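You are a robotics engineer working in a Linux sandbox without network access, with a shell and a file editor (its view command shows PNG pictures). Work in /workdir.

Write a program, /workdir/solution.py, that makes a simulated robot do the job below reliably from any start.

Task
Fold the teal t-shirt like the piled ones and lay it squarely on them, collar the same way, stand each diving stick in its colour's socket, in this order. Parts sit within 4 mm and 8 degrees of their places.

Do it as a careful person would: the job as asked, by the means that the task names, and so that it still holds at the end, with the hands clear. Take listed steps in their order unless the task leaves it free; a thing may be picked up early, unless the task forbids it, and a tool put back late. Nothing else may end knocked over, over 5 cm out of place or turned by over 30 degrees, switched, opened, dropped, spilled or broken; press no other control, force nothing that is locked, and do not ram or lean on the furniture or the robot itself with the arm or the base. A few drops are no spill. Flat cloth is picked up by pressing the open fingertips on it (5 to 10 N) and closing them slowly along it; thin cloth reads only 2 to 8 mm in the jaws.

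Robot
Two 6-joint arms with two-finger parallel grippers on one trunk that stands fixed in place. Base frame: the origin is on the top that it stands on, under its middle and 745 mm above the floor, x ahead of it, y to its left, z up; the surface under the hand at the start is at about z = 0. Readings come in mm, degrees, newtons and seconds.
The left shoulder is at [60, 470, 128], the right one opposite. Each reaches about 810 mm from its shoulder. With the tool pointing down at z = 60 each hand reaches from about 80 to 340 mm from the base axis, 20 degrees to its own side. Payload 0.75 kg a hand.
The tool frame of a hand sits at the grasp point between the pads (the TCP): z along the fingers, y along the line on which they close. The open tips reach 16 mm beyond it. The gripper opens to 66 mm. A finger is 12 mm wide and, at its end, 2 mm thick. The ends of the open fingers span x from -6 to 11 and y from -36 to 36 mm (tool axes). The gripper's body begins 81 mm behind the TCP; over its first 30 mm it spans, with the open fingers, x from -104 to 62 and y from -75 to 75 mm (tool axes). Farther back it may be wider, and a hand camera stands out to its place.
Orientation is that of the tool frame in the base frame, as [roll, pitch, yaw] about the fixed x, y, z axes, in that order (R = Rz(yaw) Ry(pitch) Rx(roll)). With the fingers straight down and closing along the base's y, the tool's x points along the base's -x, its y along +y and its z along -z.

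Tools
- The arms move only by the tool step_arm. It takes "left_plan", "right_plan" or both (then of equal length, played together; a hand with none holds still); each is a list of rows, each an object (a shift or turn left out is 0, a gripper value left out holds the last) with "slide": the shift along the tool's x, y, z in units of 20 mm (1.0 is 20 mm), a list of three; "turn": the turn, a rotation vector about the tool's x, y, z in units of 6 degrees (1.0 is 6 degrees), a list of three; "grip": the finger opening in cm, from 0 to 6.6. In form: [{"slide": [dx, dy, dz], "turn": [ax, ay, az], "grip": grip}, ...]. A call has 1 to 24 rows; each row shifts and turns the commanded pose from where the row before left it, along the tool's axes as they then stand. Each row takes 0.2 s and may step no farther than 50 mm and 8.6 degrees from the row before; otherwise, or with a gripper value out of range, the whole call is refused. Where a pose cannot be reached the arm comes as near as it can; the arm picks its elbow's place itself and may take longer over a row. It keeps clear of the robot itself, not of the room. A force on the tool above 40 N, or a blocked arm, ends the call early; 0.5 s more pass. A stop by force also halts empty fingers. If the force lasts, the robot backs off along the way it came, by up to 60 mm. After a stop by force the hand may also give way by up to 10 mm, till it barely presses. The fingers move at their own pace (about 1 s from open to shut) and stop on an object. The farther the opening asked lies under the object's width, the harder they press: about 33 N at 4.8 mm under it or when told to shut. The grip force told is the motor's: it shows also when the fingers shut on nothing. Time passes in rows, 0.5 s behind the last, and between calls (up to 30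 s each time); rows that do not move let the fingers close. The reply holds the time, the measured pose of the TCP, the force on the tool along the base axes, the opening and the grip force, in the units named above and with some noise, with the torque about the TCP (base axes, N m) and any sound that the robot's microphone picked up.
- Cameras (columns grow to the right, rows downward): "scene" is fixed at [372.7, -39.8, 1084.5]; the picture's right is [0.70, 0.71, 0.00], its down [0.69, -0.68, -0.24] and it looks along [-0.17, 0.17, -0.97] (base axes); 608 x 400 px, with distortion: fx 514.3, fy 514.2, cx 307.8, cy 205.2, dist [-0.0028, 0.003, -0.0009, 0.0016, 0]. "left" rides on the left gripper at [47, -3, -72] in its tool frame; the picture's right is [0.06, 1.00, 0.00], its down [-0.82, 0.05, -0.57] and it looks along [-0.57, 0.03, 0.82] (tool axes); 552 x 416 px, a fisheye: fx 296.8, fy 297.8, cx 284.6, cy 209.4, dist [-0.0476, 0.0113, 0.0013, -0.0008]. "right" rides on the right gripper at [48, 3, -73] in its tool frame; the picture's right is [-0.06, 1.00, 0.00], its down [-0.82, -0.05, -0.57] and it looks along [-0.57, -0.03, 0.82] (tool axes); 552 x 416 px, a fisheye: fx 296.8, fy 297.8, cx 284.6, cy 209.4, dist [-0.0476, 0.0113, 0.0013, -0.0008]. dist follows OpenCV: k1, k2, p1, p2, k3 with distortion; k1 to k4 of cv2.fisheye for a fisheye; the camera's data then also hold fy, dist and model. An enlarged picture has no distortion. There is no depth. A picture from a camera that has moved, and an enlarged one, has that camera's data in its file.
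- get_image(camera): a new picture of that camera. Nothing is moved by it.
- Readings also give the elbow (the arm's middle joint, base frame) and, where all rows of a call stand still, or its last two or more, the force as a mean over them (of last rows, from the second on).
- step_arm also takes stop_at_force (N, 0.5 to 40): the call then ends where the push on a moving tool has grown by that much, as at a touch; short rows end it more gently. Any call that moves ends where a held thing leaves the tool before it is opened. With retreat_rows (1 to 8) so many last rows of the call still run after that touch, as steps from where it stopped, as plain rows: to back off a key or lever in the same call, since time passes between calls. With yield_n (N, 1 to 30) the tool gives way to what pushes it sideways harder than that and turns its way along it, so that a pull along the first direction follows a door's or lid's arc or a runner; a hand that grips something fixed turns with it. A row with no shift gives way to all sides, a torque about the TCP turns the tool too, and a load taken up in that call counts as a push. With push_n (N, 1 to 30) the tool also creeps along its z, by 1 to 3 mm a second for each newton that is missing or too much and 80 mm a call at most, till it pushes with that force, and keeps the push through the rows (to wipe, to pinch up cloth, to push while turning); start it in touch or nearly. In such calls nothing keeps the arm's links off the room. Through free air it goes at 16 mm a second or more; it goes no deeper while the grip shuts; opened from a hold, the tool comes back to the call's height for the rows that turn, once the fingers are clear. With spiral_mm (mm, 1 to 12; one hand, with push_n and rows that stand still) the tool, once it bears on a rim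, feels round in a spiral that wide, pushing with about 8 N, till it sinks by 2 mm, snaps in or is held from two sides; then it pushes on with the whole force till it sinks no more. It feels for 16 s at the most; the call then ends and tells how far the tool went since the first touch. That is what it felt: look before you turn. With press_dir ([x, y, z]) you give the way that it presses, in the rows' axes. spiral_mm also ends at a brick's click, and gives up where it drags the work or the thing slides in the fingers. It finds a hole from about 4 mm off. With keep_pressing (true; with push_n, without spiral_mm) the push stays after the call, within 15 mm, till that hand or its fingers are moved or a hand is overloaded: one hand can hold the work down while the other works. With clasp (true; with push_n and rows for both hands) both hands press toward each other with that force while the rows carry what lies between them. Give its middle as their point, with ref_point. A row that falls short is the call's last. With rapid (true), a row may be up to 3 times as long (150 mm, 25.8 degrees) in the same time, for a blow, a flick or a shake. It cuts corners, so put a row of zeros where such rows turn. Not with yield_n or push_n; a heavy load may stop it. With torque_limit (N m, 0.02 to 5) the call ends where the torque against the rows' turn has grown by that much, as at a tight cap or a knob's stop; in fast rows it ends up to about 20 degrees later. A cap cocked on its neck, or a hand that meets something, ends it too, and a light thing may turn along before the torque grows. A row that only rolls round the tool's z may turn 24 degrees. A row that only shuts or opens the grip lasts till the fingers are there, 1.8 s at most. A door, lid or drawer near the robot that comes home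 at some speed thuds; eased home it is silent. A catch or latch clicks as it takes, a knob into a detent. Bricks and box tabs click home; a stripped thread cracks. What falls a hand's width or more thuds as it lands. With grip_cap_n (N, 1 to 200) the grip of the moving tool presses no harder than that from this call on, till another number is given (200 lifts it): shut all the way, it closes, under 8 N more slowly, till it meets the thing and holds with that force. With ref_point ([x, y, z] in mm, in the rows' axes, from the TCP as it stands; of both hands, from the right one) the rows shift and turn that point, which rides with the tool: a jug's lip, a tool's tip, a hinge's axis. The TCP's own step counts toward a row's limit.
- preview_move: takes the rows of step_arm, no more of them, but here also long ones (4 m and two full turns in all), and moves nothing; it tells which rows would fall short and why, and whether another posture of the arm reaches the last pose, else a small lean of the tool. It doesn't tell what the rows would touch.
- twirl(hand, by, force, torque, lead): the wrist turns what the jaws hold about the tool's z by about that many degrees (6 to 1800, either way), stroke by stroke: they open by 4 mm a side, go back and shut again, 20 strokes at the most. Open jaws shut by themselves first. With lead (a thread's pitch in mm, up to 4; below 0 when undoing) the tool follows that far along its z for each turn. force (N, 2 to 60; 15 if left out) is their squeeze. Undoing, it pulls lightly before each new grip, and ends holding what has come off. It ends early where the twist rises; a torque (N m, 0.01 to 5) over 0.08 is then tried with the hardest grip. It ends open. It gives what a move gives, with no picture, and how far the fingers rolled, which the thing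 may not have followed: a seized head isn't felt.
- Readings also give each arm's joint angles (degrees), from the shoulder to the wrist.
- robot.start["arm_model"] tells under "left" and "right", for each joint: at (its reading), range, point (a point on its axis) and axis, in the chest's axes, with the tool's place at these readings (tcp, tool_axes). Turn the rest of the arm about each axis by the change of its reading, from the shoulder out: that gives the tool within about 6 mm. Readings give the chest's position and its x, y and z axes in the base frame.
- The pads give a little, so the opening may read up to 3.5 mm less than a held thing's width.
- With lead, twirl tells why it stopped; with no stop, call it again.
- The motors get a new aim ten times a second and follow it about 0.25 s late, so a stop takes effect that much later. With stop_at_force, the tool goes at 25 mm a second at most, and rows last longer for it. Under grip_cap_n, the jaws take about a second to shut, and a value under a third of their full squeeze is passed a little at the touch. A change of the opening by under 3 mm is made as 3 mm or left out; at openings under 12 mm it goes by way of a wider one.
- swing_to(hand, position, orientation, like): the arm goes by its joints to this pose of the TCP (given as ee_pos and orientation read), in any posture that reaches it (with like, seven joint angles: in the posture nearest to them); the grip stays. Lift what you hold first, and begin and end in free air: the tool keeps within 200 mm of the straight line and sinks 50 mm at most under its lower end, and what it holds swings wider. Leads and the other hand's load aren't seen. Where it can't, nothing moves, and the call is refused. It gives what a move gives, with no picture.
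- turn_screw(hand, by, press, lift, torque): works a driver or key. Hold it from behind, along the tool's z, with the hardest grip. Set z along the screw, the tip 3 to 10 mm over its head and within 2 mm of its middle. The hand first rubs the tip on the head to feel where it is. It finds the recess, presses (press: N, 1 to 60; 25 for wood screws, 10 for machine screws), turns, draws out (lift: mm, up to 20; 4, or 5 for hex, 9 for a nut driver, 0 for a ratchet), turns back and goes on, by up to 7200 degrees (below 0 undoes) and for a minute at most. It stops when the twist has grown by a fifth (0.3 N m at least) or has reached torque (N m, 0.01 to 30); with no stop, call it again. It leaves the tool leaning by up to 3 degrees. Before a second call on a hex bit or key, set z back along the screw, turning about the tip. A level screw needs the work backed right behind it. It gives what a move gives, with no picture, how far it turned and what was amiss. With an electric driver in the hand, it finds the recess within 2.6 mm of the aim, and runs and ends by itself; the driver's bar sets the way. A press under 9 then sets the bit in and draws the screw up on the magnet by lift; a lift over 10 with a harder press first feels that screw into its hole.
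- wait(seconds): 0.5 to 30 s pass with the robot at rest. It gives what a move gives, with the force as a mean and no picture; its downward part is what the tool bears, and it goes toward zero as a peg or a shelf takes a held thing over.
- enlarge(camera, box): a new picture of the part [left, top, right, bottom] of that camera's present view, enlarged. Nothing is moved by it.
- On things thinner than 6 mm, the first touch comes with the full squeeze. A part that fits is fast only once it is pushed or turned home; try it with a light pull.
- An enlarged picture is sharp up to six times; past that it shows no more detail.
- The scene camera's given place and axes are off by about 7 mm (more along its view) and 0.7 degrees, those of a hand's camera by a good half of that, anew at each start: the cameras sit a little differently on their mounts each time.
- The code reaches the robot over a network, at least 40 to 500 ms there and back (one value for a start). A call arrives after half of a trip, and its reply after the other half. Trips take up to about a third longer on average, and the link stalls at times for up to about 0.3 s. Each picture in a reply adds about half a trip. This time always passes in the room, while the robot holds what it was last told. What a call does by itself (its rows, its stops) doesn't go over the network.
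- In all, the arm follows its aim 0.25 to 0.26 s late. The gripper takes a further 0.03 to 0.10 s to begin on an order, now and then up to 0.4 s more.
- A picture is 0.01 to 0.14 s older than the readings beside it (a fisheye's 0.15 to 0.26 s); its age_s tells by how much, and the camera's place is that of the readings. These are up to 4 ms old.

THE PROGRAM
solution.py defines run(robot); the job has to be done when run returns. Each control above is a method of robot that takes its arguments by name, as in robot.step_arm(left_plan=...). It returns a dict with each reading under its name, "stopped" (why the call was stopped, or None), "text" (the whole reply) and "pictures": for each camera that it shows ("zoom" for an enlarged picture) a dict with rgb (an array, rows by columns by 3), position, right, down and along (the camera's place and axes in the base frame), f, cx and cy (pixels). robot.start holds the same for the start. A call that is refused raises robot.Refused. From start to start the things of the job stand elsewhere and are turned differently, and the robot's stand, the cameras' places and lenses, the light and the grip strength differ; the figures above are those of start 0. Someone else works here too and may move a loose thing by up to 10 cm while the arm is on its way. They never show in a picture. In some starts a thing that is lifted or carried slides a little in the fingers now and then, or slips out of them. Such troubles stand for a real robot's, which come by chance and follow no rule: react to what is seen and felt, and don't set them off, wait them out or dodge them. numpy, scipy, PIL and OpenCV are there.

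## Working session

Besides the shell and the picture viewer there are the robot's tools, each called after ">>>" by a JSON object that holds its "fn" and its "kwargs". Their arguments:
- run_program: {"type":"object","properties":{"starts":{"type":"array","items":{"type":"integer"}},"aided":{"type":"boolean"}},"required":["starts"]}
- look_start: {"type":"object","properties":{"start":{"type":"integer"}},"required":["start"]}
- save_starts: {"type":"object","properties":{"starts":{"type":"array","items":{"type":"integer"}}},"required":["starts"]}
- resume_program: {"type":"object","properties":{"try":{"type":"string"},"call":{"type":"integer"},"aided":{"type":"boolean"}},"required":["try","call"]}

Start 0 reads:
t: 0.0
left_ee_pos: [249.3, 387.6, 312.0]
left_orientation: [179.7, -0.5, 180.0]
left_contact_force: [0.6, -0.3, 0.5]
left_wrist_torque: [-0.01, -0.05, -0.04]
left_width: 66.1
left_grasp_force: 0.0
left_joint angles: [23.6, -26.0, 0.0, 99.0, -0.1, 107.7, 23.5]
left_elbow: [-12.2, 500.7, 424.1]
right_ee_pos: [288.6, 0.8, 227.2]
right_orientation: [-179.1, -0.4, -179.8]
right_contact_force: [0.3, -0.3, -0.1]
right_wrist_torque: [0.03, 0.0, 0.03]
right_width: 66.1
right_grasp_force: 0.1
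right_joint angles: [64.1, 47.4, 0.0, 14.9, 0.0, 118.7, 63.8]
right_elbow: [173.8, -235.0, 287.0]
chest position: [0.1, -0.1, 127.8]
chest axes: [[1.0, 0.0, 0.0], [0.0, 1.0, 0.0], [0.0, 0.0, 1.0]]
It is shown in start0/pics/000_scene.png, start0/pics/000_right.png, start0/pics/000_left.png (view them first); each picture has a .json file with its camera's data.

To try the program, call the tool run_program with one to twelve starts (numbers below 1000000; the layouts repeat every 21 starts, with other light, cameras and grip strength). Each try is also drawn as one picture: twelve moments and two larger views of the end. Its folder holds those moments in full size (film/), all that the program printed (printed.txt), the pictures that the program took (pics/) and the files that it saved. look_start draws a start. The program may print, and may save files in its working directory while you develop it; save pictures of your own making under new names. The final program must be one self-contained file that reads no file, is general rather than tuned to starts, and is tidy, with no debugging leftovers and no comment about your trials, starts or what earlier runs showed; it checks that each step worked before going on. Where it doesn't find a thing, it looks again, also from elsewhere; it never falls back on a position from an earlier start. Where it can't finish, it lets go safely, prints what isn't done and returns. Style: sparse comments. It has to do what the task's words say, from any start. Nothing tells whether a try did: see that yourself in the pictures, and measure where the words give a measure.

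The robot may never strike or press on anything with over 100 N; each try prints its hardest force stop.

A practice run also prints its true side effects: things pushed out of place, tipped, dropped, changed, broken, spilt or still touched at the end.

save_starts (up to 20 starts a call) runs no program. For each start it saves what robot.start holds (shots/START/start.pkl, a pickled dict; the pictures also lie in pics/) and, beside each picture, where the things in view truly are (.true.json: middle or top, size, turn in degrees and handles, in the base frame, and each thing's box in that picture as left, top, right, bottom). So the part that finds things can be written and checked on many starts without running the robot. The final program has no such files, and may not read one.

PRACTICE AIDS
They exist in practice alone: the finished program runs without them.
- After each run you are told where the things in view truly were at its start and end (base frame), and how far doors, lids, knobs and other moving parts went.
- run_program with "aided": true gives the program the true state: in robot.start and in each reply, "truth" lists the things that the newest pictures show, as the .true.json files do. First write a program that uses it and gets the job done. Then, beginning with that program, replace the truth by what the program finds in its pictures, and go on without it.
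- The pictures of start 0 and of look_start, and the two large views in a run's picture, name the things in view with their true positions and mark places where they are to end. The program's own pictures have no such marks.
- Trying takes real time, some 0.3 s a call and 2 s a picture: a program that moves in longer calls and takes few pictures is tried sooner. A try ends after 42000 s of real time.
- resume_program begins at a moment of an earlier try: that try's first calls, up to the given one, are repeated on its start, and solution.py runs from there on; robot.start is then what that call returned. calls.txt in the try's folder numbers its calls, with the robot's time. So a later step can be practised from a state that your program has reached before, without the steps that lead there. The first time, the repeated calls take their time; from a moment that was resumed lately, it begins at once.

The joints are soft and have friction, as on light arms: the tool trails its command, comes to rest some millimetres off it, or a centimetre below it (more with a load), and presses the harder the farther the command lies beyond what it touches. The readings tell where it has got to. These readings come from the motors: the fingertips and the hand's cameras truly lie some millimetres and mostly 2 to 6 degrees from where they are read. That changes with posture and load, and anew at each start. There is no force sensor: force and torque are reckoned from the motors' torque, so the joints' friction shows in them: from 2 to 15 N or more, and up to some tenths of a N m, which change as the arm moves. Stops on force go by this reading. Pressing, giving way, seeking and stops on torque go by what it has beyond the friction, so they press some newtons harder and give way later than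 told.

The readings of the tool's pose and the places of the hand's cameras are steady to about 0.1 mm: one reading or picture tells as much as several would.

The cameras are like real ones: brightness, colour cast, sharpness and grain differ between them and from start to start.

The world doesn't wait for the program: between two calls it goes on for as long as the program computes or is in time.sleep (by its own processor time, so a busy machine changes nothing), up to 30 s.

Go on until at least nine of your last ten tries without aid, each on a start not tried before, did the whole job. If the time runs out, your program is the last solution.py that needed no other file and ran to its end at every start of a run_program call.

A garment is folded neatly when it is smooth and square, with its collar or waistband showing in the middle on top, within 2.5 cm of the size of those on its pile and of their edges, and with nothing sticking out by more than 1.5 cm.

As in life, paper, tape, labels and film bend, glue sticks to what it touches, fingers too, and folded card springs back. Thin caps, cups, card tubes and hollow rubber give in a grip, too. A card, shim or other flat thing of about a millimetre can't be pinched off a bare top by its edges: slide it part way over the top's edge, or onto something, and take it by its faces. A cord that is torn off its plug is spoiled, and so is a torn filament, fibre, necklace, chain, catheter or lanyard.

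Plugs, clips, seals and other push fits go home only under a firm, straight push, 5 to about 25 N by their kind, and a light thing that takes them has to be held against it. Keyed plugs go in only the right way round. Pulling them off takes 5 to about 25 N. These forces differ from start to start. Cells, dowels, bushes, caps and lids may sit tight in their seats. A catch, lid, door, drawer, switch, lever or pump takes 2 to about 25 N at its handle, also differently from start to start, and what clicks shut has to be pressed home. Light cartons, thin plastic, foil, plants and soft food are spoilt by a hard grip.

```bash
cd /workdir; ls -laR . | head -50; cat start0/pics/*.json; nproc; free -g; python3 -c "import cv2, scipy, numpy; print(cv2.__version__, scipy.__version__, numpy.__version__)"
```

```text
.:
total 16
drwxr-xr-x  4 agent agent 4096 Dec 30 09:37 .
drwxr-xr-x 22 root  root  4096 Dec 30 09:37 ..
drwxr-xr-x  2 agent agent 4096 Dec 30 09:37 pics
drwxr-xr-x  3 agent agent 4096 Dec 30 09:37 start0

./pics:
total 8
drwxr-xr-x 2 agent agent 4096 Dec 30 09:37 .
drwxr-xr-x 4 agent agent 4096 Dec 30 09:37 ..

./start0:
total 12
drwxr-xr-x 3 agent agent 4096 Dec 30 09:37 .
drwxr-xr-x 4 agent agent 4096 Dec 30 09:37 ..
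drwxr-xr-x 2 agent agent 4096 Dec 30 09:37 pics

./start0/pics:
total 960
drwxr-xr-x 2 agent agent   4096 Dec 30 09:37 .
drwxr-xr-x 3 agent agent   4096 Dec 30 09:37 ..
-rw-r--r-- 1 agent agent    272 Jan  1  1970 000_left.json
-rw-r--r-- 1 agent agent 333267 Jan  1  1970 000_left.png
-rw-r--r-- 1 agent agent    271 Jan  1  1970 000_right.json
-rw-r--r-- 1 agent agent 291922 Jan  1  1970 000_right.png
-rw-r--r-- 1 agent agent    271 Jan  1  1970 000_scene.json
-rw-r--r-- 1 agent agent 329992 Jan  1  1970 000_scene.png
{"position": [202.7, 384.0, 384.5], "right": [-0.0605, 0.9981, 0.0077], "down": [0.8223, 0.0455, 0.5673], "along": [0.5659, 0.0407, -0.8235], "f": 296.8, "cx": 284.6, "cy": 209.4, "fy": 297.8, "dist": [-0.0476, 0.0113, 0.0013, -0.0008], "model": "fisheye", "age_s": 0.215}{"position": [243.2, 3.8, 299.9], "right": [0.0551, 0.9984, -0.014], "down": [0.8214, -0.0374, 0.5692], "along": [0.5677, -0.0429, -0.8221], "f": 296.8, "cx": 284.6, "cy": 209.4, "fy": 297.8, "dist": [-0.0476, 0.0113, 0.0013, -0.0008], "model": "fisheye", "age_s": 0.237}{"position": [372.7, -39.8, 1084.5], "right": [0.7023, 0.7118, 0.0], "down": [0.6917, -0.6825, -0.236], "along": [-0.168, 0.1658, -0.9717], "f": 514.3, "cx": 307.8, "cy": 205.2, "fy": 514.2, "dist": [-0.0028, 0.003, -0.0009, 0.0016, 0], "model": "radial", "age_s": 0.022}2
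               total        used        free      shared  buff/cache   available
Mem:               3           0           3           0           0           3
Swap:              0           0           0
4.12.0 1.16.1 2.3.5
```

View /workdir/start0/pics/000_scene.png

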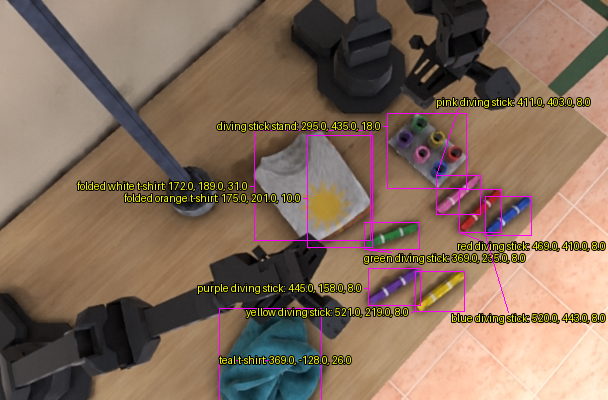

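View /workdir/start0/pics/000_right.png

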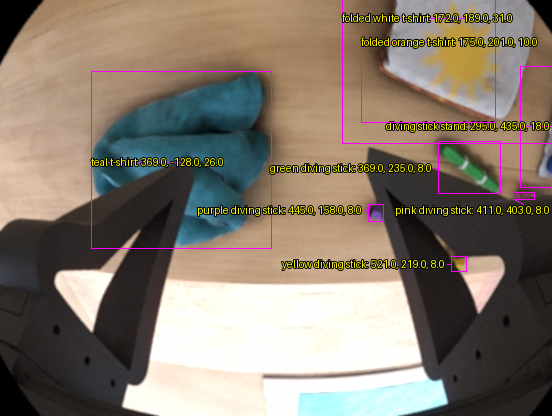

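View /workdir/start0/pics/000_left.png

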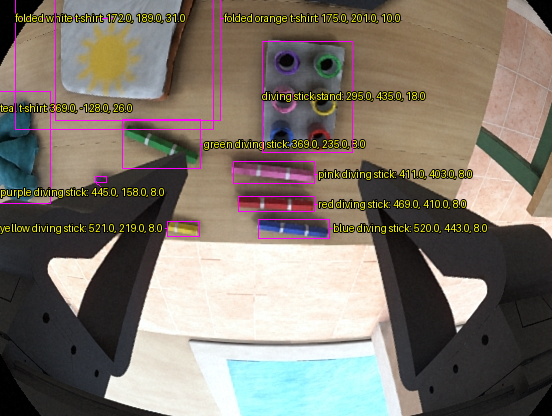

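>>> {"fn": "save_starts", "kwargs": {"starts": [0,1,2,3,4,5,6,7,8,9,10,11,12,13,14,15,16,17,18,19]}}

```text
shots/0: start.pkl, pics/000_scene.true.json, pics/000_right.true.json, pics/000_left.true.json
shots/1: start.pkl, pics/000_scene.true.json, pics/000_right.true.json, pics/000_left.true.json
shots/2: start.pkl, pics/000_scene.true.json, pics/000_right.true.json, pics/000_left.true.json
shots/3: start.pkl, pics/000_scene.true.json, pics/000_right.true.json, pics/000_left.true.json
shots/4: start.pkl, pics/000_scene.true.json, pics/000_right.true.json, pics/000_left.true.json
shots/5: start.pkl, pics/000_scene.true.json, pics/000_right.true.json, pics/000_left.true.json
shots/6: start.pkl, pics/000_scene.true.json, pics/000_right.true.json, pics/000_left.true.json
shots/7: start.pkl, pics/000_scene.true.json, pics/000_right.true.json, pics/000_left.true.json
shots/8: start.pkl, pics/000_scene.true.json, pics/000_right.true.json, pics/000_left.true.json
shots/9: start.pkl, pics/000_scene.true.json, pics/000_right.true.json, pics/000_left.true.json
shots/10: start.pkl, pics/000_scene.true.json, pics/000_right.true.json, pics/000_left.true.json
shots/11: start.pkl, pics/000_scene.true.json, pics/000_right.true.json, pics/000_left.true.json
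shots/12: start.pkl, pics/000_scene.true.json, pics/000_right.true.json, pics/000_left.true.json
shots/13: start.pkl, pics/000_scene.true.json, pics/000_right.true.json, pics/000_left.true.json
shots/14: start.pkl, pics/000_scene.true.json, pics/000_right.true.json, pics/000_left.true.json
shots/15: start.pkl, pics/000_scene.true.json, pics/000_right.true.json, pics/000_left.true.json
shots/16: start.pkl, pics/000_scene.true.json, pics/000_right.true.json, pics/000_left.true.json
shots/17: start.pkl, pics/000_scene.true.json, pics/000_right.true.json, pics/000_left.true.json
shots/18: start.pkl, pics/000_scene.true.json, pics/000_right.true.json, pics/000_left.true.json
shots/19: start.pkl, pics/000_scene.true.json, pics/000_right.true.json, pics/000_left.true.json
```

>>> {"fn": "look_start", "kwargs": {"start": 1}}

```text
t: 0.0
left_ee_pos: [281.1, 215.1, 318.9]
left_orientation: [179.4, -0.4, 179.9]
left_contact_force: [0.4, 1.0, -0.1]
left_wrist_torque: [-0.01, 0.07, -0.01]
left_width: 65.9
left_grasp_force: 0.0
left_joint angles: [49.1, -1.1, 0.0, 73.7, 0.0, 108.1, 48.9]
left_elbow: [95.0, 429.0, 429.1]
right_ee_pos: [345.7, -71.3, 227.8]
right_orientation: [-179.2, -0.6, -179.7]
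right_contact_force: [0.0, -0.3, 0.1]
right_wrist_torque: [-0.04, 0.0, 0.0]
right_width: 65.9
right_grasp_force: 0.0
right_joint angles: [54.4, 30.1, 0.0, 46.5, 0.0, 104.5, 54.1]
right_elbow: [178.0, -306.0, 358.0]
chest position: [0.1, -0.2, 128.1]
chest axes: [[1.0, 0.0004, 0.0], [-0.0004, 1.0, 0.0], [0.0, 0.0, 1.0]]
pictures: runs/002_start1/pics/000_scene.png, runs/002_start1/pics/000_right.png, runs/002_start1/pics/000_left.png
```

>>> {"fn": "save_starts", "kwargs": {"starts": [20,21,22]}}

```text
shots/20: start.pkl, pics/000_scene.true.json, pics/000_right.true.json, pics/000_left.true.json
shots/21: start.pkl, pics/000_scene.true.json, pics/000_right.true.json, pics/000_left.true.json
shots/22: start.pkl, pics/000_scene.true.json, pics/000_right.true.json, pics/000_left.true.json
```

```bash
cd /workdir; cat shots/0/pics/000_scene.true.json; echo; python3 -c "
import pickle,pprint
d=pickle.load(open('shots/0/start.pkl','rb'))
for k,v in d.items():
    if k=='pictures':
        for c,p in v.items(): print(c,{a:(b if a!='rgb' else b.shape) for a,b in p.items()})
    else: print(k,':',v)
"; pip list 2>/dev/null
```

```text
{"time_s": 0.0, "things": [{"name": "teal t-shirt", "centre": [369.0, -128.0, 26.0], "corners": [[269.0, -37.0, 7.0], [335.0, -238.0, 8.0], [480.0, -163.0, 5.0], [437.0, -53.0, 23.0]], "top_z": 73.0, "own_corners": [[351.0, -121.0, 1.0], [385.0, -179.0, 1.0], [407.0, -215.0, 5.0], [302.0, -55.0, 1.0]], "lies_open": 0.24, "neck": [370.0, -243.0, 1.0], "box": [219, 308, 321, 412]}, {"name": "red diving stick", "centre": [469.0, 410.0, 8.0], "size": [16.0, 19.0, 120.0], "yaw": -30.0, "tilt": 90, "foot_top_z": [0.0, 16.0], "box": [459, 189, 501, 232]}, {"name": "yellow diving stick", "centre": [521.0, 219.0, 8.0], "size": [16.0, 19.0, 120.0], "yaw":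 127.0, "tilt": 90, "foot_top_z": [0.0, 16.0], "box": [415, 271, 464, 311]}, {"name": "green diving stick", "centre": [369.0, 235.0, 8.0], "size": [16.0, 19.0, 120.0], "yaw": -38.0, "tilt": 90, "foot_top_z": [0.0, 16.0], "box": [364, 222, 419, 249]}, {"name": "blue diving stick", "centre": [520.0, 443.0, 8.0], "size": [16.0, 19.0, 120.0], "yaw": 0.0, "tilt": 90, "foot_top_z": [0.0, 16.0], "box": [485, 196, 531, 235]}, {"name": "pink diving stick", "centre": [411.0, 403.0, 8.0], "size": [16.0, 19.0, 120.0], "yaw": 88.0, "tilt": 90, "foot_top_z": [0.0, 16.0], "box": [436, 175, 480, 214]}, {"name": "purple diving stick", "centre": [445.0, 158.0, 8.0], "size": [16.0, 19.0, 120.0], "yaw": 153.0, "tilt": 90, "foot_top_z": [0.0, 16.0], "box": [368, 268, 420, 305]}, {"name": "folded white t-shirt", "centre": [172.0, 189.0, 31.0], "size": [189.0, 229.0, 21.0], "yaw": 79.0, "tilt": 0, "foot_top_z": [21.0, 42.0], "box": [254, 130, 370, 240]}, {"name": "diving stick stand", "centre": [295.0, 435.0, 18.0], "size": [150.0, 100.0, 36.0], "yaw": -180.0, "tilt": 0, "foot_top_z": [0.0, 36.0], "box": [387, 113, 466, 188]}, {"name": "folded orange t-shirt", "centre": [175.0, 201.0, 10.0], "size": [189.0, 229.0, 21.0], "yaw": 76.0, "tilt": 0, "foot_top_z": [-2.0, 22.0], "box": [307, 135, 372, 247]}]}
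stopped : None
text : t: 0.0
left_ee_pos: [249.3, 387.6, 312.0]
left_orientation: [179.7, -0.5, 180.0]
left_contact_force: [0.6, -0.3, 0.5]
left_wrist_torque: [-0.01, -0.05, -0.04]
left_width: 66.1
left_grasp_force: 0.0
left_joint angles: [23.6, -26.0, 0.0, 99.0, -0.1, 107.7, 23.5]
left_elbow: [-12.2, 500.7, 424.1]
right_ee_pos: [288.6, 0.8, 227.2]
right_orientation: [-179.1, -0.4, -179.8]
right_contact_force: [0.3, -0.3, -0.1]
right_wrist_torque: [0.03, 0.0, 0.03]
right_width: 66.1
right_grasp_force: 0.1
right_joint angles: [64.1, 47.4, 0.0, 14.9, 0.0, 118.7, 63.8]
right_elbow: [173.8, -235.0, 287.0]
chest position: [0.1, -0.1, 127.8]
chest axes: [[1.0, 0.0, 0.0], [0.0, 1.0, 0.0], [0.0, 0.0, 1.0]]
t : 0.0
left_ee_pos : [249.3, 387.6, 312.0]
left_orientation : [179.7, -0.5, 180.0]
left_contact_force : [0.6, -0.3, 0.5]
left_wrist_torque : [-0.01, -0.05, -0.04]
left_width : 66.1
left_grasp_force : 0.0
left_joint angles : [23.6, -26.0, 0.0, 99.0, -0.1, 107.7, 23.5]
left_elbow : [-12.2, 500.7, 424.1]
right_ee_pos : [288.6, 0.8, 227.2]
right_orientation : [-179.1, -0.4, -179.8]
right_contact_force : [0.3, -0.3, -0.1]
right_wrist_torque : [0.03, 0.0, 0.03]
right_width : 66.1
right_grasp_force : 0.1
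right_joint angles : [64.1, 47.4, 0.0, 14.9, 0.0, 118.7, 63.8]
right_elbow : [173.8, -235.0, 287.0]
chest position : [0.1, -0.1, 127.8]
chest axes : [[1.0, 0.0, 0.0], [0.0, 1.0, 0.0], [0.0, 0.0, 1.0]]
scene {'position': array([ 372.7,  -39.8, 1084.5]), 'right': array([0.7023, 0.7118, 0.    ]), 'down': array([ 0.6917, -0.6825, -0.236 ]), 'along': array([-0.168 ,  0.1658, -0.9717]), 'f': 514.3, 'cx': 307.8, 'cy': 205.2, 'fy': 514.2, 'dist': array([-0.0028,  0.003 , -0.0009,  0.0016,  0.    ]), 'model': 'radial', 'age_s': 0.022, 'rgb': (400, 608, 3)}
right {'position': array([243.2,   3.8, 299.9]), 'right': array([ 0.0551,  0.9984, -0.014 ]), 'down': array([ 0.8214, -0.0374,  0.5692]), 'along': array([ 0.5677, -0.0429, -0.8221]), 'f': 296.8, 'cx': 284.6, 'cy': 209.4, 'fy': 297.8, 'dist': array([-0.0476,  0.0113,  0.0013, -0.0008]), 'model': 'fisheye', 'age_s': 0.237, 'rgb': (416, 552, 3)}
left {'position': array([202.7, 384. , 384.5]), 'right': array([-0.0605,  0.9981,  0.0077]), 'down': array([0.8223, 0.0455, 0.5673]), 'along': array([ 0.5659,  0.0407, -0.8235]), 'f': 296.8, 'cx': 284.6, 'cy': 209.4, 'fy': 297.8, 'dist': array([-0.0476,  0.0113,  0.0013, -0.0008]), 'model': 'fisheye', 'age_s': 0.215, 'rgb': (416, 552, 3)}
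arm_model : {'left': {'at': [23.62, -26.04, 0.0, 98.99, -0.07, 107.7, 23.55], 'range': [[-175.0, 175.0], [-104.0, 70.0], [0.0, 0.0], [2.0, 178.0], [-175.0, 175.0], [-105.0, 126.0], [-175.0, 175.0]], 'point': [[60.0, 470.0, -48.0], [60.0, 470.0, 0.0], [60.0, 470.0, 0.0], [-11.7, 501.3, 295.7], [163.5, 424.7, 354.4], [251.1, 386.4, 383.7], [250.1, 387.0, 279.0]], 'axis': [[0.0, 0.0, -1.0], [0.4007, 0.9162, 0.0], [0.0, 0.0, 0.0], [0.4007, 0.9162, 0.0], [-0.876, 0.383, -0.2932], [0.4003, 0.9164, 0.0012], [0.0099, -0.0057, 0.9999]], 'slides': [False, False, False, False, False, False, False], 'tcp': [249.2, 387.6, 184.0], 'tool_axes': [[-1.0, 0.0, 0.0091], [0.0001, 1.0, 0.0057], [-0.0091, 0.0057, -0.9999]]}, 'right': {'at': [64.09, 47.42, 0.0, 14.85, 0.03, 118.72, 63.83], 'range': [[-175.0, 175.0], [-104.0, 70.0], [0.0, 0.0], [2.0, 178.0], [-175.0, 175.0], [-105.0, 126.0], [-175.0, 175.0]], 'point': [[60.0, -470.0, -48.0], [60.0, -470.0, 0.0], [60.0, -470.0, 0.0], [174.1, -235.0, 159.2], [251.5, -75.8, 252.2], [290.1, 3.8, 298.7], [289.3, 2.2, 194.0]], 'axis': [[0.0, 0.0, 1.0], [-0.8995, 0.4369, 0.0], [0.0, 0.0, 0.0], [-0.8995, 0.4369, 0.0], [0.3867, 0.7962, 0.4652], [-0.8996, 0.4367, 0.0004], [-0.008, -0.0154, -0.9999]], 'slides': [False, False, False, False, False, False, False], 'tcp': [288.6, 0.7, 99.0], 'tool_axes': [[-1.0, -0.004, 0.0072], [-0.0041, 0.9999, -0.0154], [-0.0072, -0.0154, -0.9999]]}}
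```

```bash
cd /workdir; mkdir -p dev; cat > dev/mont.py <<'E'
import pickle,numpy as np,cv2,sys
for g in range(0,4):
    ims=[]
    for s in range(g*6,min(g*6+6,23)):
        d=pickle.load(open(f'shots/{s}/start.pkl','rb'))
        im=d['pictures']['scene']['rgb'][:,:,::-1].copy()
        cv2.putText(im,str(s),(5,25),0,0.9,(0,0,255),2)
        ims.append(im)
    while len(ims)<6: ims.append(np.zeros_like(ims[0]))
    cv2.imwrite(f'dev/m{g}.png',np.vstack([np.hstack(ims[:3]),np.hstack(ims[3:])]))
E
python3 dev/mont.py; python3 -c "
import json,pickle
for s in range(23):
    d=pickle.load(open(f'shots/{s}/start.pkl','rb'))
    th={}
    for c in ['scene','left','right']:
        for t in json.load(open(f'shots/{s}/pics/000_{c}.true.json'))['things']: th[t['name']]=t
    p=d['pictures']['scene']
    print('==',s,d['left_ee_pos'],d['right_ee_pos'],p['position'],p['along'],p['f'],d['arm_model']['left']['point'][0])
    for n,t in sorted(th.items()):
        if 'stick' in n and 'stand' not in n: print('  ',n.split()[0],t['centre'][:2],t['yaw'],end=';')
    print()
    for n,t in sorted(th.items()):
        if not ('stick' in n and 'stand' not in n): print('  ',n,{k:v for k,v in t.items() if k not in('name','box','tilt','corners','own_corners')})
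"
```

```text
== 0 [249.3, 387.6, 312.0] [288.6, 0.8, 227.2] [ 372.7  -39.8 1084.5] [-0.168   0.1658 -0.9717] 514.3 [60.0, 470.0, -48.0]
   blue [520.0, 443.0] 0.0;   green [369.0, 235.0] -38.0;   pink [411.0, 403.0] 88.0;   purple [445.0, 158.0] 153.0;   red [469.0, 410.0] -30.0;   yellow [521.0, 219.0] 127.0;
   diving stick stand {'centre': [295.0, 435.0, 18.0], 'size': [150.0, 100.0, 36.0], 'yaw': -180.0, 'foot_top_z': [0.0, 36.0]}
   folded orange t-shirt {'centre': [175.0, 201.0, 10.0], 'size': [189.0, 229.0, 21.0], 'yaw': 76.0, 'foot_top_z': [-2.0, 22.0]}
   folded white t-shirt {'centre': [172.0, 189.0, 31.0], 'size': [189.0, 229.0, 21.0], 'yaw': 79.0, 'foot_top_z': [21.0, 42.0]}
   teal t-shirt {'centre': [369.0, -128.0, 26.0], 'top_z': 73.0, 'lies_open': 0.24, 'neck': [370.0, -243.0, 1.0]}
== 1 [281.1, 215.1, 318.9] [345.7, -71.3, 227.8] [ 502.2  108.2 1047.3] [-0.27   -0.0807 -0.9595] 442.0 [60.0, 470.0, -48.0]
   blue [532.0, 211.0] 6.0;   green [382.0, 171.0] -25.0;   pink [409.0, 329.0] 38.0;   purple [465.0, 144.0] 148.0;   red [468.0, 310.0] -30.0;   yellow [526.0, 62.0] 125.0;
   diving stick stand {'centre': [295.0, 335.0, 18.0], 'size': [150.0, 100.0, 36.0], 'yaw': -180.0, 'foot_top_z': [0.0, 36.0]}
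   folded orange t-shirt {'centre': [208.0, 49.0, 10.0], 'size': [189.0, 229.0, 21.0], 'yaw': 92.0, 'foot_top_z': [-2.0, 22.0]}
   folded white t-shirt {'centre': [210.0, 43.0, 31.0], 'size': [189.0, 229.0, 21.0], 'yaw': 94.0, 'foot_top_z': [21.0, 42.0]}
   teal t-shirt {'centre': [274.0, -259.0, 26.0], 'top_z': 73.0, 'lies_open': 0.24, 'neck': [337.0, -356.0, 1.0]}
== 2 [327.9, 130.2, 253.0] [313.3, -162.0, 229.3] [ 317.3 -408.4  980.8] [-0.0352  0.3779 -0.9252] 400.5 [60.0, 470.0, -48.0]
   blue [512.0, 196.0] 12.0;   green [407.0, 59.0] -17.0;   pink [411.0, 208.0] 29.0;   purple [469.0, 35.0] 173.0;   red [469.0, 210.0] -30.0;   yellow [519.0, 25.0] 142.0;
   diving stick stand {'centre': [295.0, 235.0, 18.0], 'size': [150.0, 100.0, 36.0], 'yaw': -180.0, 'foot_top_z': [0.0, 36.0]}
   folded orange t-shirt {'centre': [232.0, -40.0, 10.0], 'size': [189.0, 229.0, 21.0], 'yaw': 74.0, 'foot_top_z': [-2.0, 22.0]}
   folded white t-shirt {'centre': [228.0, -49.0, 31.0], 'size': [189.0, 229.0, 21.0], 'yaw': 76.0, 'foot_top_z': [21.0, 42.0]}
   teal t-shirt {'centre': [340.0, -396.0, 26.0], 'top_z': 73.0, 'lies_open': 0.24, 'neck': [359.0, -510.0, 1.0]}
== 3 [329.5, 257.2, 286.4] [283.8, -50.5, 255.0] [ 504.9 -115.9 1019. ] [-0.3502  0.0851 -0.9328] 473.7 [60.0, 470.0, -48.0]
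   blue [468.0, 267.0] 17.0;   green [375.0, 121.0] -15.0;   pink [369.0, 260.0] 32.0;   purple [383.0, -14.0] -175.0;   red [411.0, 279.0] -27.0;   yellow [471.0, 65.0] 140.0;
   diving stick stand {'centre': [245.0, 285.0, 18.0], 'size': [150.0, 100.0, 36.0], 'yaw': -180.0, 'foot_top_z': [0.0, 36.0]}
   folded orange t-shirt {'centre': [210.0, 89.0, 10.0], 'size': [189.0, 229.0, 21.0], 'yaw': 92.0, 'foot_top_z': [-2.0, 22.0]}
   folded white t-shirt {'centre': [212.0, 83.0, 31.0], 'size': [189.0, 229.0, 21.0], 'yaw': 94.0, 'foot_top_z': [21.0, 42.0]}
   teal t-shirt {'centre': [328.0, -341.0, 26.0], 'top_z': 73.0, 'lies_open': 0.24, 'neck': [358.0, -452.0, 1.0]}
== 4 [415.0, 364.0, 229.6] [289.1, -12.4, 227.7] [ 367.  -144.  1062.2] [-0.1725  0.196  -0.9653] 472.6 [60.0, 470.0, -48.0]
   blue [511.0, 347.0] -5.0;   green [407.0, 153.0] -3.0;   pink [403.0, 304.0] 53.0;   purple [466.0, 106.0] 159.0;   red [456.0, 319.0] -34.0;   yellow [521.0, 144.0] 132.0;
   diving stick stand {'centre': [295.0, 335.0, 18.0], 'size': [150.0, 100.0, 36.0], 'yaw': -180.0, 'foot_top_z': [0.0, 36.0]}
   folded orange t-shirt {'centre': [202.0, 120.0, 10.0], 'size': [189.0, 229.0, 21.0], 'yaw': 91.0, 'foot_top_z': [-2.0, 22.0]}
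   folded white t-shirt {'centre': [203.0, 113.0, 31.0], 'size': [189.0, 229.0, 21.0], 'yaw': 93.0, 'foot_top_z': [21.0, 42.0]}
   teal t-shirt {'centre': [342.0, -219.0, 26.0], 'top_z': 73.0, 'lies_open': 0.24, 'neck': [387.0, -325.0, 1.0]}
== 5 [392.3, 338.1, 275.7] [289.0, -5.5, 227.6] [ 555.8 -175.8 1007.8] [-0.3826  0.2571 -0.8874] 512.1 [60.0, 470.0, -48.0]
   blue [518.0, 356.0] 1.0;   green [400.0, 123.0] 3.0;   pink [411.0, 352.0] 26.0;   purple [470.0, 210.0] 162.0;   red [460.0, 346.0] -33.0;   yellow [510.0, 197.0] 117.0;
   diving stick stand {'centre': [295.0, 385.0, 18.0], 'size': [150.0, 100.0, 36.0], 'yaw': -180.0, 'foot_top_z': [0.0, 36.0]}
   folded orange t-shirt {'centre': [212.0, 100.0, 10.0], 'size': [189.0, 229.0, 21.0], 'yaw': 111.0, 'foot_top_z': [-2.0, 22.0]}
   folded white t-shirt {'centre': [214.0, 91.0, 31.0], 'size': [189.0, 229.0, 21.0], 'yaw': 113.0, 'foot_top_z': [21.0, 42.0]}
   teal t-shirt {'centre': [271.0, -158.0, 26.0], 'top_z': 73.0, 'lies_open': 0.24, 'neck': [308.0, -267.0, 1.0]}
== 6 [315.1, 159.8, 277.1] [328.6, -127.5, 228.9] [ 504.1   33.  1044.1] [-0.2172 -0.1158 -0.9692] 406.0 [60.0, 470.0, -48.0]
   blue [520.0, 257.0] 16.0;   green [427.0, 41.0] -12.0;   pink [405.0, 262.0] 27.0;   purple [470.0, 60.0] 162.0;   red [471.0, 201.0] -35.0;   yellow [513.0, 23.0] 112.0;
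   diving stick stand {'centre': [295.0, 235.0, 18.0], 'size': [150.0, 100.0, 36.0], 'yaw': -180.0, 'foot_top_z': [0.0, 36.0]}
   folded orange t-shirt {'centre': [230.0, 46.0, 10.0], 'size': [189.0, 229.0, 21.0], 'yaw': 72.0, 'foot_top_z': [-2.0, 22.0]}
   folded white t-shirt {'centre': [226.0, 38.0, 31.0], 'size': [189.0, 229.0, 21.0], 'yaw': 75.0, 'foot_top_z': [21.0, 42.0]}
   teal t-shirt {'centre': [335.0, -318.0, 26.0], 'top_z': 73.0, 'lies_open': 0.24, 'neck': [415.0, -400.0, 1.0]}
== 7 [310.2, 281.0, 301.0] [283.3, -56.7, 276.1] [ 566.6  -40.9 1400.3] [-0.2459  0.101  -0.964 ] 546.3 [60.0, 470.0, -48.0]
   blue [504.0, 354.0] 15.0;   green [419.0, 51.0] -14.0;   pink [403.0, 356.0] 21.0;   purple [466.0, 115.0] 165.0;   red [456.0, 309.0] -29.0;   yellow [520.0, 110.0] 113.0;
   diving stick stand {'centre': [295.0, 335.0, 18.0], 'size': [150.0, 100.0, 36.0], 'yaw': -180.0, 'foot_top_z': [0.0, 36.0]}
   folded orange t-shirt {'centre': [245.0, 91.0, 10.0], 'size': [189.0, 229.0, 21.0], 'yaw': 83.0, 'foot_top_z': [-2.0, 22.0]}
   folded white t-shirt {'centre': [243.0, 78.0, 31.0], 'size': [189.0, 229.0, 21.0], 'yaw': 86.0, 'foot_top_z': [21.0, 42.0]}
   teal t-shirt {'centre': [315.0, -267.0, 26.0], 'top_z': 73.0, 'lies_open': 0.24, 'neck': [357.0, -374.0, 1.0]}
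== 8 [339.3, 304.1, 276.8] [395.6, -469.1, 203.5] [ 343.2 -199.2 1132.9] [-0.108   0.2672 -0.9576] 514.6 [60.0, 470.0, -48.0]
   blue [511.0, 359.0] 6.0;   green [418.0, 158.0] 1.0;   pink [400.0, 353.0] 49.0;   purple [472.0, 223.0] 164.0;   red [469.0, 363.0] -28.0;   yellow [523.0, 161.0] 132.0;
   diving stick stand {'centre': [295.0, 385.0, 18.0], 'size': [150.0, 100.0, 36.0], 'yaw': -180.0, 'foot_top_z': [0.0, 36.0]}
   folded orange t-shirt {'centre': [236.0, 127.0, 10.0], 'size': [189.0, 229.0, 21.0], 'yaw': 91.0, 'foot_top_z': [-2.0, 22.0]}
   folded white t-shirt {'centre': [237.0, 120.0, 31.0], 'size': [189.0, 229.0, 21.0], 'yaw': 93.0, 'foot_top_z': [21.0, 42.0]}
   teal t-shirt {'centre': [312.0, -221.0, 26.0], 'top_z': 73.0, 'lies_open': 0.24, 'neck': [367.0, -322.0, 1.0]}
== 9 [317.3, 154.1, 228.9] [270.6, -99.8, 273.9] [ 559.9 -253.9  992.7] [-0.3473  0.2848 -0.8935] 472.6 [60.0, 470.0, -48.0]
   blue [528.0, 219.0] 10.0;   green [425.0, 51.0] -8.0;   pink [416.0, 249.0] 54.0;   purple [483.0, 38.0] 161.0;   red [460.0, 200.0] -34.0;   yellow [527.0, 49.0] 117.0;
   diving stick stand {'centre': [295.0, 235.0, 18.0], 'size': [150.0, 100.0, 36.0], 'yaw': -180.0, 'foot_top_z': [0.0, 36.0]}
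   folded orange t-shirt {'centre': [220.0, -13.0, 10.0], 'size': [189.0, 229.0, 21.0], 'yaw': 79.0, 'foot_top_z': [-2.0, 22.0]}
   folded white t-shirt {'centre': [217.0, -27.0, 31.0], 'size': [189.0, 229.0, 21.0], 'yaw': 82.0, 'foot_top_z': [21.0, 42.0]}
   teal t-shirt {'centre': [336.0, -294.0, 26.0], 'top_z': 73.0, 'lies_open': 0.24, 'neck': [356.0, -408.0, 1.0]}
== 10 [326.5, 133.9, 264.0] [313.3, -161.8, 229.3] [ 392.2  228.4 1366.6] [-0.1463 -0.2017 -0.9685] 484.3 [60.0, 470.0, -48.0]
   blue [516.0, 198.0] 2.0;   green [421.0, 27.0] -13.0;   pink [414.0, 202.0] 52.0;   purple [470.0, 60.0] 162.0;   red [468.0, 210.0] -30.0;   yellow [517.0, 15.0] 115.0;
   diving stick stand {'centre': [295.0, 235.0, 18.0], 'size': [150.0, 100.0, 36.0], 'yaw': -180.0, 'foot_top_z': [0.0, 36.0]}
   folded orange t-shirt {'centre': [237.0, -54.0, 10.0], 'size': [189.0, 229.0, 21.0], 'yaw': 113.0, 'foot_top_z': [-2.0, 22.0]}
   folded white t-shirt {'centre': [240.0, -64.0, 31.0], 'size': [189.0, 229.0, 21.0], 'yaw': 115.0, 'foot_top_z': [21.0, 42.0]}
   teal t-shirt {'centre': [312.0, -397.0, 26.0], 'top_z': 73.0, 'lies_open': 0.24, 'neck': [337.0, -509.0, 1.0]}
== 11 [301.0, 289.9, 305.8] [289.5, 2.8, 221.6] [ 467.8 -305.4 1355.5] [-0.1939  0.2992 -0.9343] 546.3 [60.0, 470.0, -48.0]
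   blue [507.0, 351.0] -2.0;   green [427.0, 201.0] -17.0;   pink [419.0, 377.0] 27.0;   purple [470.0, 210.0] 162.0;   red [459.0, 369.0] -33.0;   yellow [517.0, 159.0] 133.0;
   diving stick stand {'centre': [295.0, 385.0, 18.0], 'size': [150.0, 100.0, 36.0], 'yaw': -180.0, 'foot_top_z': [0.0, 36.0]}
   folded orange t-shirt {'centre': [238.0, 156.0, 10.0], 'size': [189.0, 229.0, 21.0], 'yaw': 121.0, 'foot_top_z': [-2.0, 22.0]}
   folded white t-shirt {'centre': [240.0, 145.0, 31.0], 'size': [189.0, 229.0, 21.0], 'yaw': 123.0, 'foot_top_z': [21.0, 42.0]}
   teal t-shirt {'centre': [376.0, -153.0, 26.0], 'top_z': 73.0, 'lies_open': 0.24, 'neck': [430.0, -255.0, 1.0]}
== 12 [319.7, 148.8, 229.3] [329.2, -126.5, 228.6] [ 544.2  251.3 1348.3] [-0.2325 -0.1964 -0.9526] 508.5 [60.0, 470.0, -48.0]
   blue [517.0, 226.0] 7.0;   green [397.0, 31.0] 4.0;   pink [416.0, 226.0] 46.0;   purple [468.0, -7.0] 161.0;   red [468.0, 210.0] -30.0;   yellow [526.0, 53.0] 124.0;
   diving stick stand {'centre': [295.0, 235.0, 18.0], 'size': [150.0, 100.0, 36.0], 'yaw': -180.0, 'foot_top_z': [0.0, 36.0]}
   folded orange t-shirt {'centre': [204.0, -69.0, 10.0], 'size': [189.0, 229.0, 21.0], 'yaw': 107.0, 'foot_top_z': [-2.0, 22.0]}
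   folded white t-shirt {'centre': [207.0, -74.0, 31.0], 'size': [189.0, 229.0, 21.0], 'yaw': 109.0, 'foot_top_z': [21.0, 42.0]}
   teal t-shirt {'centre': [291.0, -342.0, 26.0], 'top_z': 73.0, 'lies_open': 0.24, 'neck': [300.0, -457.0, 1.0]}
== 13 [330.0, 257.4, 272.4] [348.0, -60.6, 228.3] [ 271.4 -129.3 1400.7] [-0.0243  0.1229 -0.9921] 546.3 [60.0, 470.0, -48.0]
   blue [510.0, 274.0] 10.0;   green [421.0, 124.0] -19.0;   pink [436.0, 312.0] 35.0;   purple [470.0, 160.0] 162.0;   red [374.0, 196.0] -30.0;   yellow [514.0, 112.0] 129.0;
   diving stick stand {'centre': [295.0, 335.0, 18.0], 'size': [150.0, 100.0, 36.0], 'yaw': -180.0, 'foot_top_z': [0.0, 36.0]}
   folded orange t-shirt {'centre': [194.0, 147.0, 10.0], 'size': [189.0, 229.0, 21.0], 'yaw': 79.0, 'foot_top_z': [-2.0, 22.0]}
   folded white t-shirt {'centre': [191.0, 134.0, 31.0], 'size': [189.0, 229.0, 21.0], 'yaw': 81.0, 'foot_top_z': [21.0, 42.0]}
   teal t-shirt {'centre': [355.0, -227.0, 26.0], 'top_z': 73.0, 'lies_open': 0.24, 'neck': [435.0, -310.0, 1.0]}
== 14 [299.1, 188.1, 280.2] [341.8, -87.6, 228.0] [ 522.5   35.4 1046.4] [-0.2442 -0.0467 -0.9686] 546.3 [60.0, 470.0, -48.0]
   blue [506.0, 281.0] 1.0;   green [424.0, 66.0] -11.0;   pink [402.0, 305.0] 40.0;   purple [472.0, 79.0] 160.0;   red [461.0, 285.0] -34.0;   yellow [523.0, 63.0] 148.0;
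   diving stick stand {'centre': [295.0, 285.0, 18.0], 'size': [150.0, 100.0, 36.0], 'yaw': -180.0, 'foot_top_z': [0.0, 36.0]}
   folded orange t-shirt {'centre': [260.0, 100.0, 10.0], 'size': [189.0, 229.0, 21.0], 'yaw': 91.0, 'foot_top_z': [-2.0, 22.0]}
   folded white t-shirt {'centre': [261.0, 93.0, 31.0], 'size': [189.0, 229.0, 21.0], 'yaw': 93.0, 'foot_top_z': [21.0, 42.0]}
   teal t-shirt {'centre': [374.0, -334.0, 26.0], 'top_z': 73.0, 'lies_open': 0.24, 'neck': [425.0, -437.0, 1.0]}
== 15 [291.6, 200.5, 314.1] [288.5, -20.4, 227.6] [ 515.5   21.9 1048. ] [-0.2803  0.0206 -0.9597] 541.9 [60.0, 470.0, -48.0]
   blue [514.0, 327.0] 19.0;   green [424.0, 141.0] -19.0;   pink [406.0, 320.0] 33.0;   purple [473.0, 137.0] 170.0;   red [457.0, 303.0] -29.0;   yellow [512.0, 154.0] 131.0;
   diving stick stand {'centre': [295.0, 335.0, 18.0], 'size': [150.0, 100.0, 36.0], 'yaw': -180.0, 'foot_top_z': [0.0, 36.0]}
   folded orange t-shirt {'centre': [256.0, 131.0, 10.0], 'size': [189.0, 229.0, 21.0], 'yaw': 94.0, 'foot_top_z': [-2.0, 22.0]}
   folded white t-shirt {'centre': [258.0, 126.0, 31.0], 'size': [189.0, 229.0, 21.0], 'yaw': 96.0, 'foot_top_z': [21.0, 42.0]}
   teal t-shirt {'centre': [348.0, -292.0, 26.0], 'top_z': 73.0, 'lies_open': 0.24, 'neck': [389.0, -400.0, 1.0]}
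== 16 [313.2, 161.9, 229.3] [320.1, -149.0, 264.3] [ 220.  -245.5 1028.1] [ 0.0114  0.2519 -0.9677] 368.7 [60.0, 470.0, -48.0]
   blue [516.0, 214.0] 26.0;   green [431.0, 51.0] -11.0;   pink [408.0, 262.0] 40.0;   purple [469.0, 77.0] 166.0;   red [459.0, 224.0] -34.0;   yellow [521.0, 7.0] 111.0;
   diving stick stand {'centre': [295.0, 235.0, 18.0], 'size': [150.0, 100.0, 36.0], 'yaw': -180.0, 'foot_top_z': [0.0, 36.0]}
   folded orange t-shirt {'centre': [232.0, 18.0, 10.0], 'size': [189.0, 229.0, 21.0], 'yaw': 71.0, 'foot_top_z': [-2.0, 22.0]}
   folded white t-shirt {'centre': [227.0, 11.0, 31.0], 'size': [189.0, 229.0, 21.0], 'yaw': 73.0, 'foot_top_z': [21.0, 42.0]}
   teal t-shirt {'centre': [336.0, -407.0, 26.0], 'top_z': 73.0, 'lies_open': 0.24, 'neck': [391.0, -508.0, 1.0]}
== 17 [284.2, 307.5, 330.2] [395.9, -471.2, 203.5] [ 184.9 -106.5 1174.3] [ 0.1174  0.1526 -0.9813] 369.9 [60.0, 470.0, -48.0]
   blue [467.0, 455.0] 3.0;   green [318.0, 198.0] -23.0;   pink [377.0, 456.0] 90.0;   purple [313.0, 336.0] 144.0;   red [419.0, 460.0] -30.0;   yellow [469.0, 306.0] 138.0;
   diving stick stand {'centre': [245.0, 485.0, 18.0], 'size': [150.0, 100.0, 36.0], 'yaw': -180.0, 'foot_top_z': [0.0, 36.0]}
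   folded orange t-shirt {'centre': [91.0, 197.0, 10.0], 'size': [189.0, 229.0, 21.0], 'yaw': 94.0, 'foot_top_z': [-2.0, 22.0]}
   folded white t-shirt {'centre': [93.0, 193.0, 31.0], 'size': [189.0, 229.0, 21.0], 'yaw': 97.0, 'foot_top_z': [21.0, 42.0]}
   teal t-shirt {'centre': [298.0, -63.0, 26.0], 'top_z': 73.0, 'lies_open': 0.24, 'neck': [360.0, -161.0, 1.0]}
== 18 [351.9, 224.5, 229.2] [288.5, -12.4, 227.0] [ 493.6  243.8 1035.1] [-0.249  -0.1394 -0.9584] 431.0 [60.0, 470.0, -48.0]
   blue [522.0, 305.0] 16.0;   green [411.0, 105.0] 8.0;   pink [411.0, 298.0] 26.0;   purple [469.0, 146.0] 166.0;   red [462.0, 342.0] -30.0;   yellow [525.0, 147.0] 83.0;
   diving stick stand {'centre': [295.0, 335.0, 18.0], 'size': [150.0, 100.0, 36.0], 'yaw': -180.0, 'foot_top_z': [0.0, 36.0]}
   folded orange t-shirt {'centre': [209.0, 75.0, 10.0], 'size': [189.0, 229.0, 21.0], 'yaw': 71.0, 'foot_top_z': [-2.0, 22.0]}
   folded white t-shirt {'centre': [204.0, 67.0, 31.0], 'size': [189.0, 229.0, 21.0], 'yaw': 74.0, 'foot_top_z': [21.0, 42.0]}
   teal t-shirt {'centre': [326.0, -217.0, 26.0], 'top_z': 73.0, 'lies_open': 0.24, 'neck': [334.0, -332.0, 1.0]}
== 19 [324.0, 264.6, 279.9] [287.7, -21.2, 227.6] [ 534.3  172.5 1016.9] [-0.2341 -0.0897 -0.9681] 546.3 [60.0, 470.0, -48.0]
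   blue [510.0, 305.0] -3.0;   green [414.0, 105.0] -2.0;   pink [412.0, 299.0] 107.0;   purple [472.0, 90.0] 169.0;   red [463.0, 300.0] -32.0;   yellow [521.0, 150.0] 89.0;
   diving stick stand {'centre': [295.0, 335.0, 18.0], 'size': [150.0, 100.0, 36.0], 'yaw': -180.0, 'foot_top_z': [0.0, 36.0]}
   folded orange t-shirt {'centre': [218.0, 32.0, 10.0], 'size': [189.0, 229.0, 21.0], 'yaw': 106.0, 'foot_top_z': [-2.0, 22.0]}
   folded white t-shirt {'centre': [220.0, 27.0, 31.0], 'size': [189.0, 229.0, 21.0], 'yaw': 109.0, 'foot_top_z': [21.0, 42.0]}
   teal t-shirt {'centre': [348.0, -272.0, 26.0], 'top_z': 73.0, 'lies_open': 0.24, 'neck': [369.0, -385.0, 1.0]}
== 20 [314.0, 343.6, 251.4] [395.8, -470.7, 203.4] [ 499.6  331.7 1138.2] [-0.2704 -0.1368 -0.953 ] 412.6 [60.0, 470.0, -48.0]
   blue [479.0, 491.0] 9.0;   green [357.0, 251.0] -5.0;   pink [365.0, 435.0] 37.0;   purple [421.0, 290.0] 169.0;   red [411.0, 460.0] -29.0;   yellow [467.0, 304.0] 138.0;
   diving stick stand {'centre': [245.0, 485.0, 18.0], 'size': [150.0, 100.0, 36.0], 'yaw': -180.0, 'foot_top_z': [0.0, 36.0]}
   folded orange t-shirt {'centre': [186.0, 238.0, 10.0], 'size': [189.0, 229.0, 21.0], 'yaw': 94.0, 'foot_top_z': [-2.0, 22.0]}
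   folded white t-shirt {'centre': [188.0, 233.0, 31.0], 'size': [189.0, 229.0, 21.0], 'yaw': 97.0, 'foot_top_z': [21.0, 42.0]}
   teal t-shirt {'centre': [271.0, -137.0, 26.0], 'top_z': 73.0, 'lies_open': 0.24, 'neck': [287.0, -251.0, 1.0]}
== 21 [283.8, 307.8, 335.1] [395.1, -469.8, 203.4] [ 106.5 -145.5 1150.3] [ 0.2207  0.1462 -0.9643] 426.3 [60.0, 470.0, -48.0]
   blue [520.0, 443.0] 0.0;   green [369.0, 235.0] -38.0;   pink [411.0, 403.0] 88.0;   purple [445.0, 158.0] 153.0;   red [469.0, 410.0] -30.0;   yellow [521.0, 219.0] 127.0;
   diving stick stand {'centre': [295.0, 435.0, 18.0], 'size': [150.0, 100.0, 36.0], 'yaw': -180.0, 'foot_top_z': [0.0, 36.0]}
   folded orange t-shirt {'centre': [175.0, 201.0, 10.0], 'size': [189.0, 229.0, 21.0], 'yaw': 76.0, 'foot_top_z': [-2.0, 22.0]}
   folded white t-shirt {'centre': [172.0, 189.0, 31.0], 'size': [189.0, 229.0, 21.0], 'yaw': 79.0, 'foot_top_z': [21.0, 42.0]}
   teal t-shirt {'centre': [369.0, -128.0, 26.0], 'top_z': 73.0, 'lies_open': 0.24, 'neck': [370.0, -243.0, 1.0]}
== 22 [327.6, 260.2, 293.3] [287.4, -27.9, 261.9] [ 244.3 -168.4 1048.9] [-0.0012  0.1777 -0.9841] 396.0 [60.0, 470.0, -48.0]
   blue [532.0, 211.0] 6.0;   green [382.0, 171.0] -25.0;   pink [409.0, 328.0] 38.0;   purple [466.0, 144.0] 148.0;   red [469.0, 310.0] -30.0;   yellow [526.0, 62.0] 125.0;
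   diving stick stand {'centre': [295.0, 335.0, 18.0], 'size': [150.0, 100.0, 36.0], 'yaw': -180.0, 'foot_top_z': [0.0, 36.0]}
   folded orange t-shirt {'centre': [208.0, 49.0, 10.0], 'size': [189.0, 229.0, 21.0], 'yaw': 92.0, 'foot_top_z': [-2.0, 22.0]}
   folded white t-shirt {'centre': [210.0, 43.0, 31.0], 'size': [189.0, 229.0, 21.0], 'yaw': 94.0, 'foot_top_z': [21.0, 42.0]}
   teal t-shirt {'centre': [274.0, -259.0, 26.0], 'top_z': 73.0, 'lies_open': 0.24, 'neck': [337.0, -356.0, 1.0]}
```

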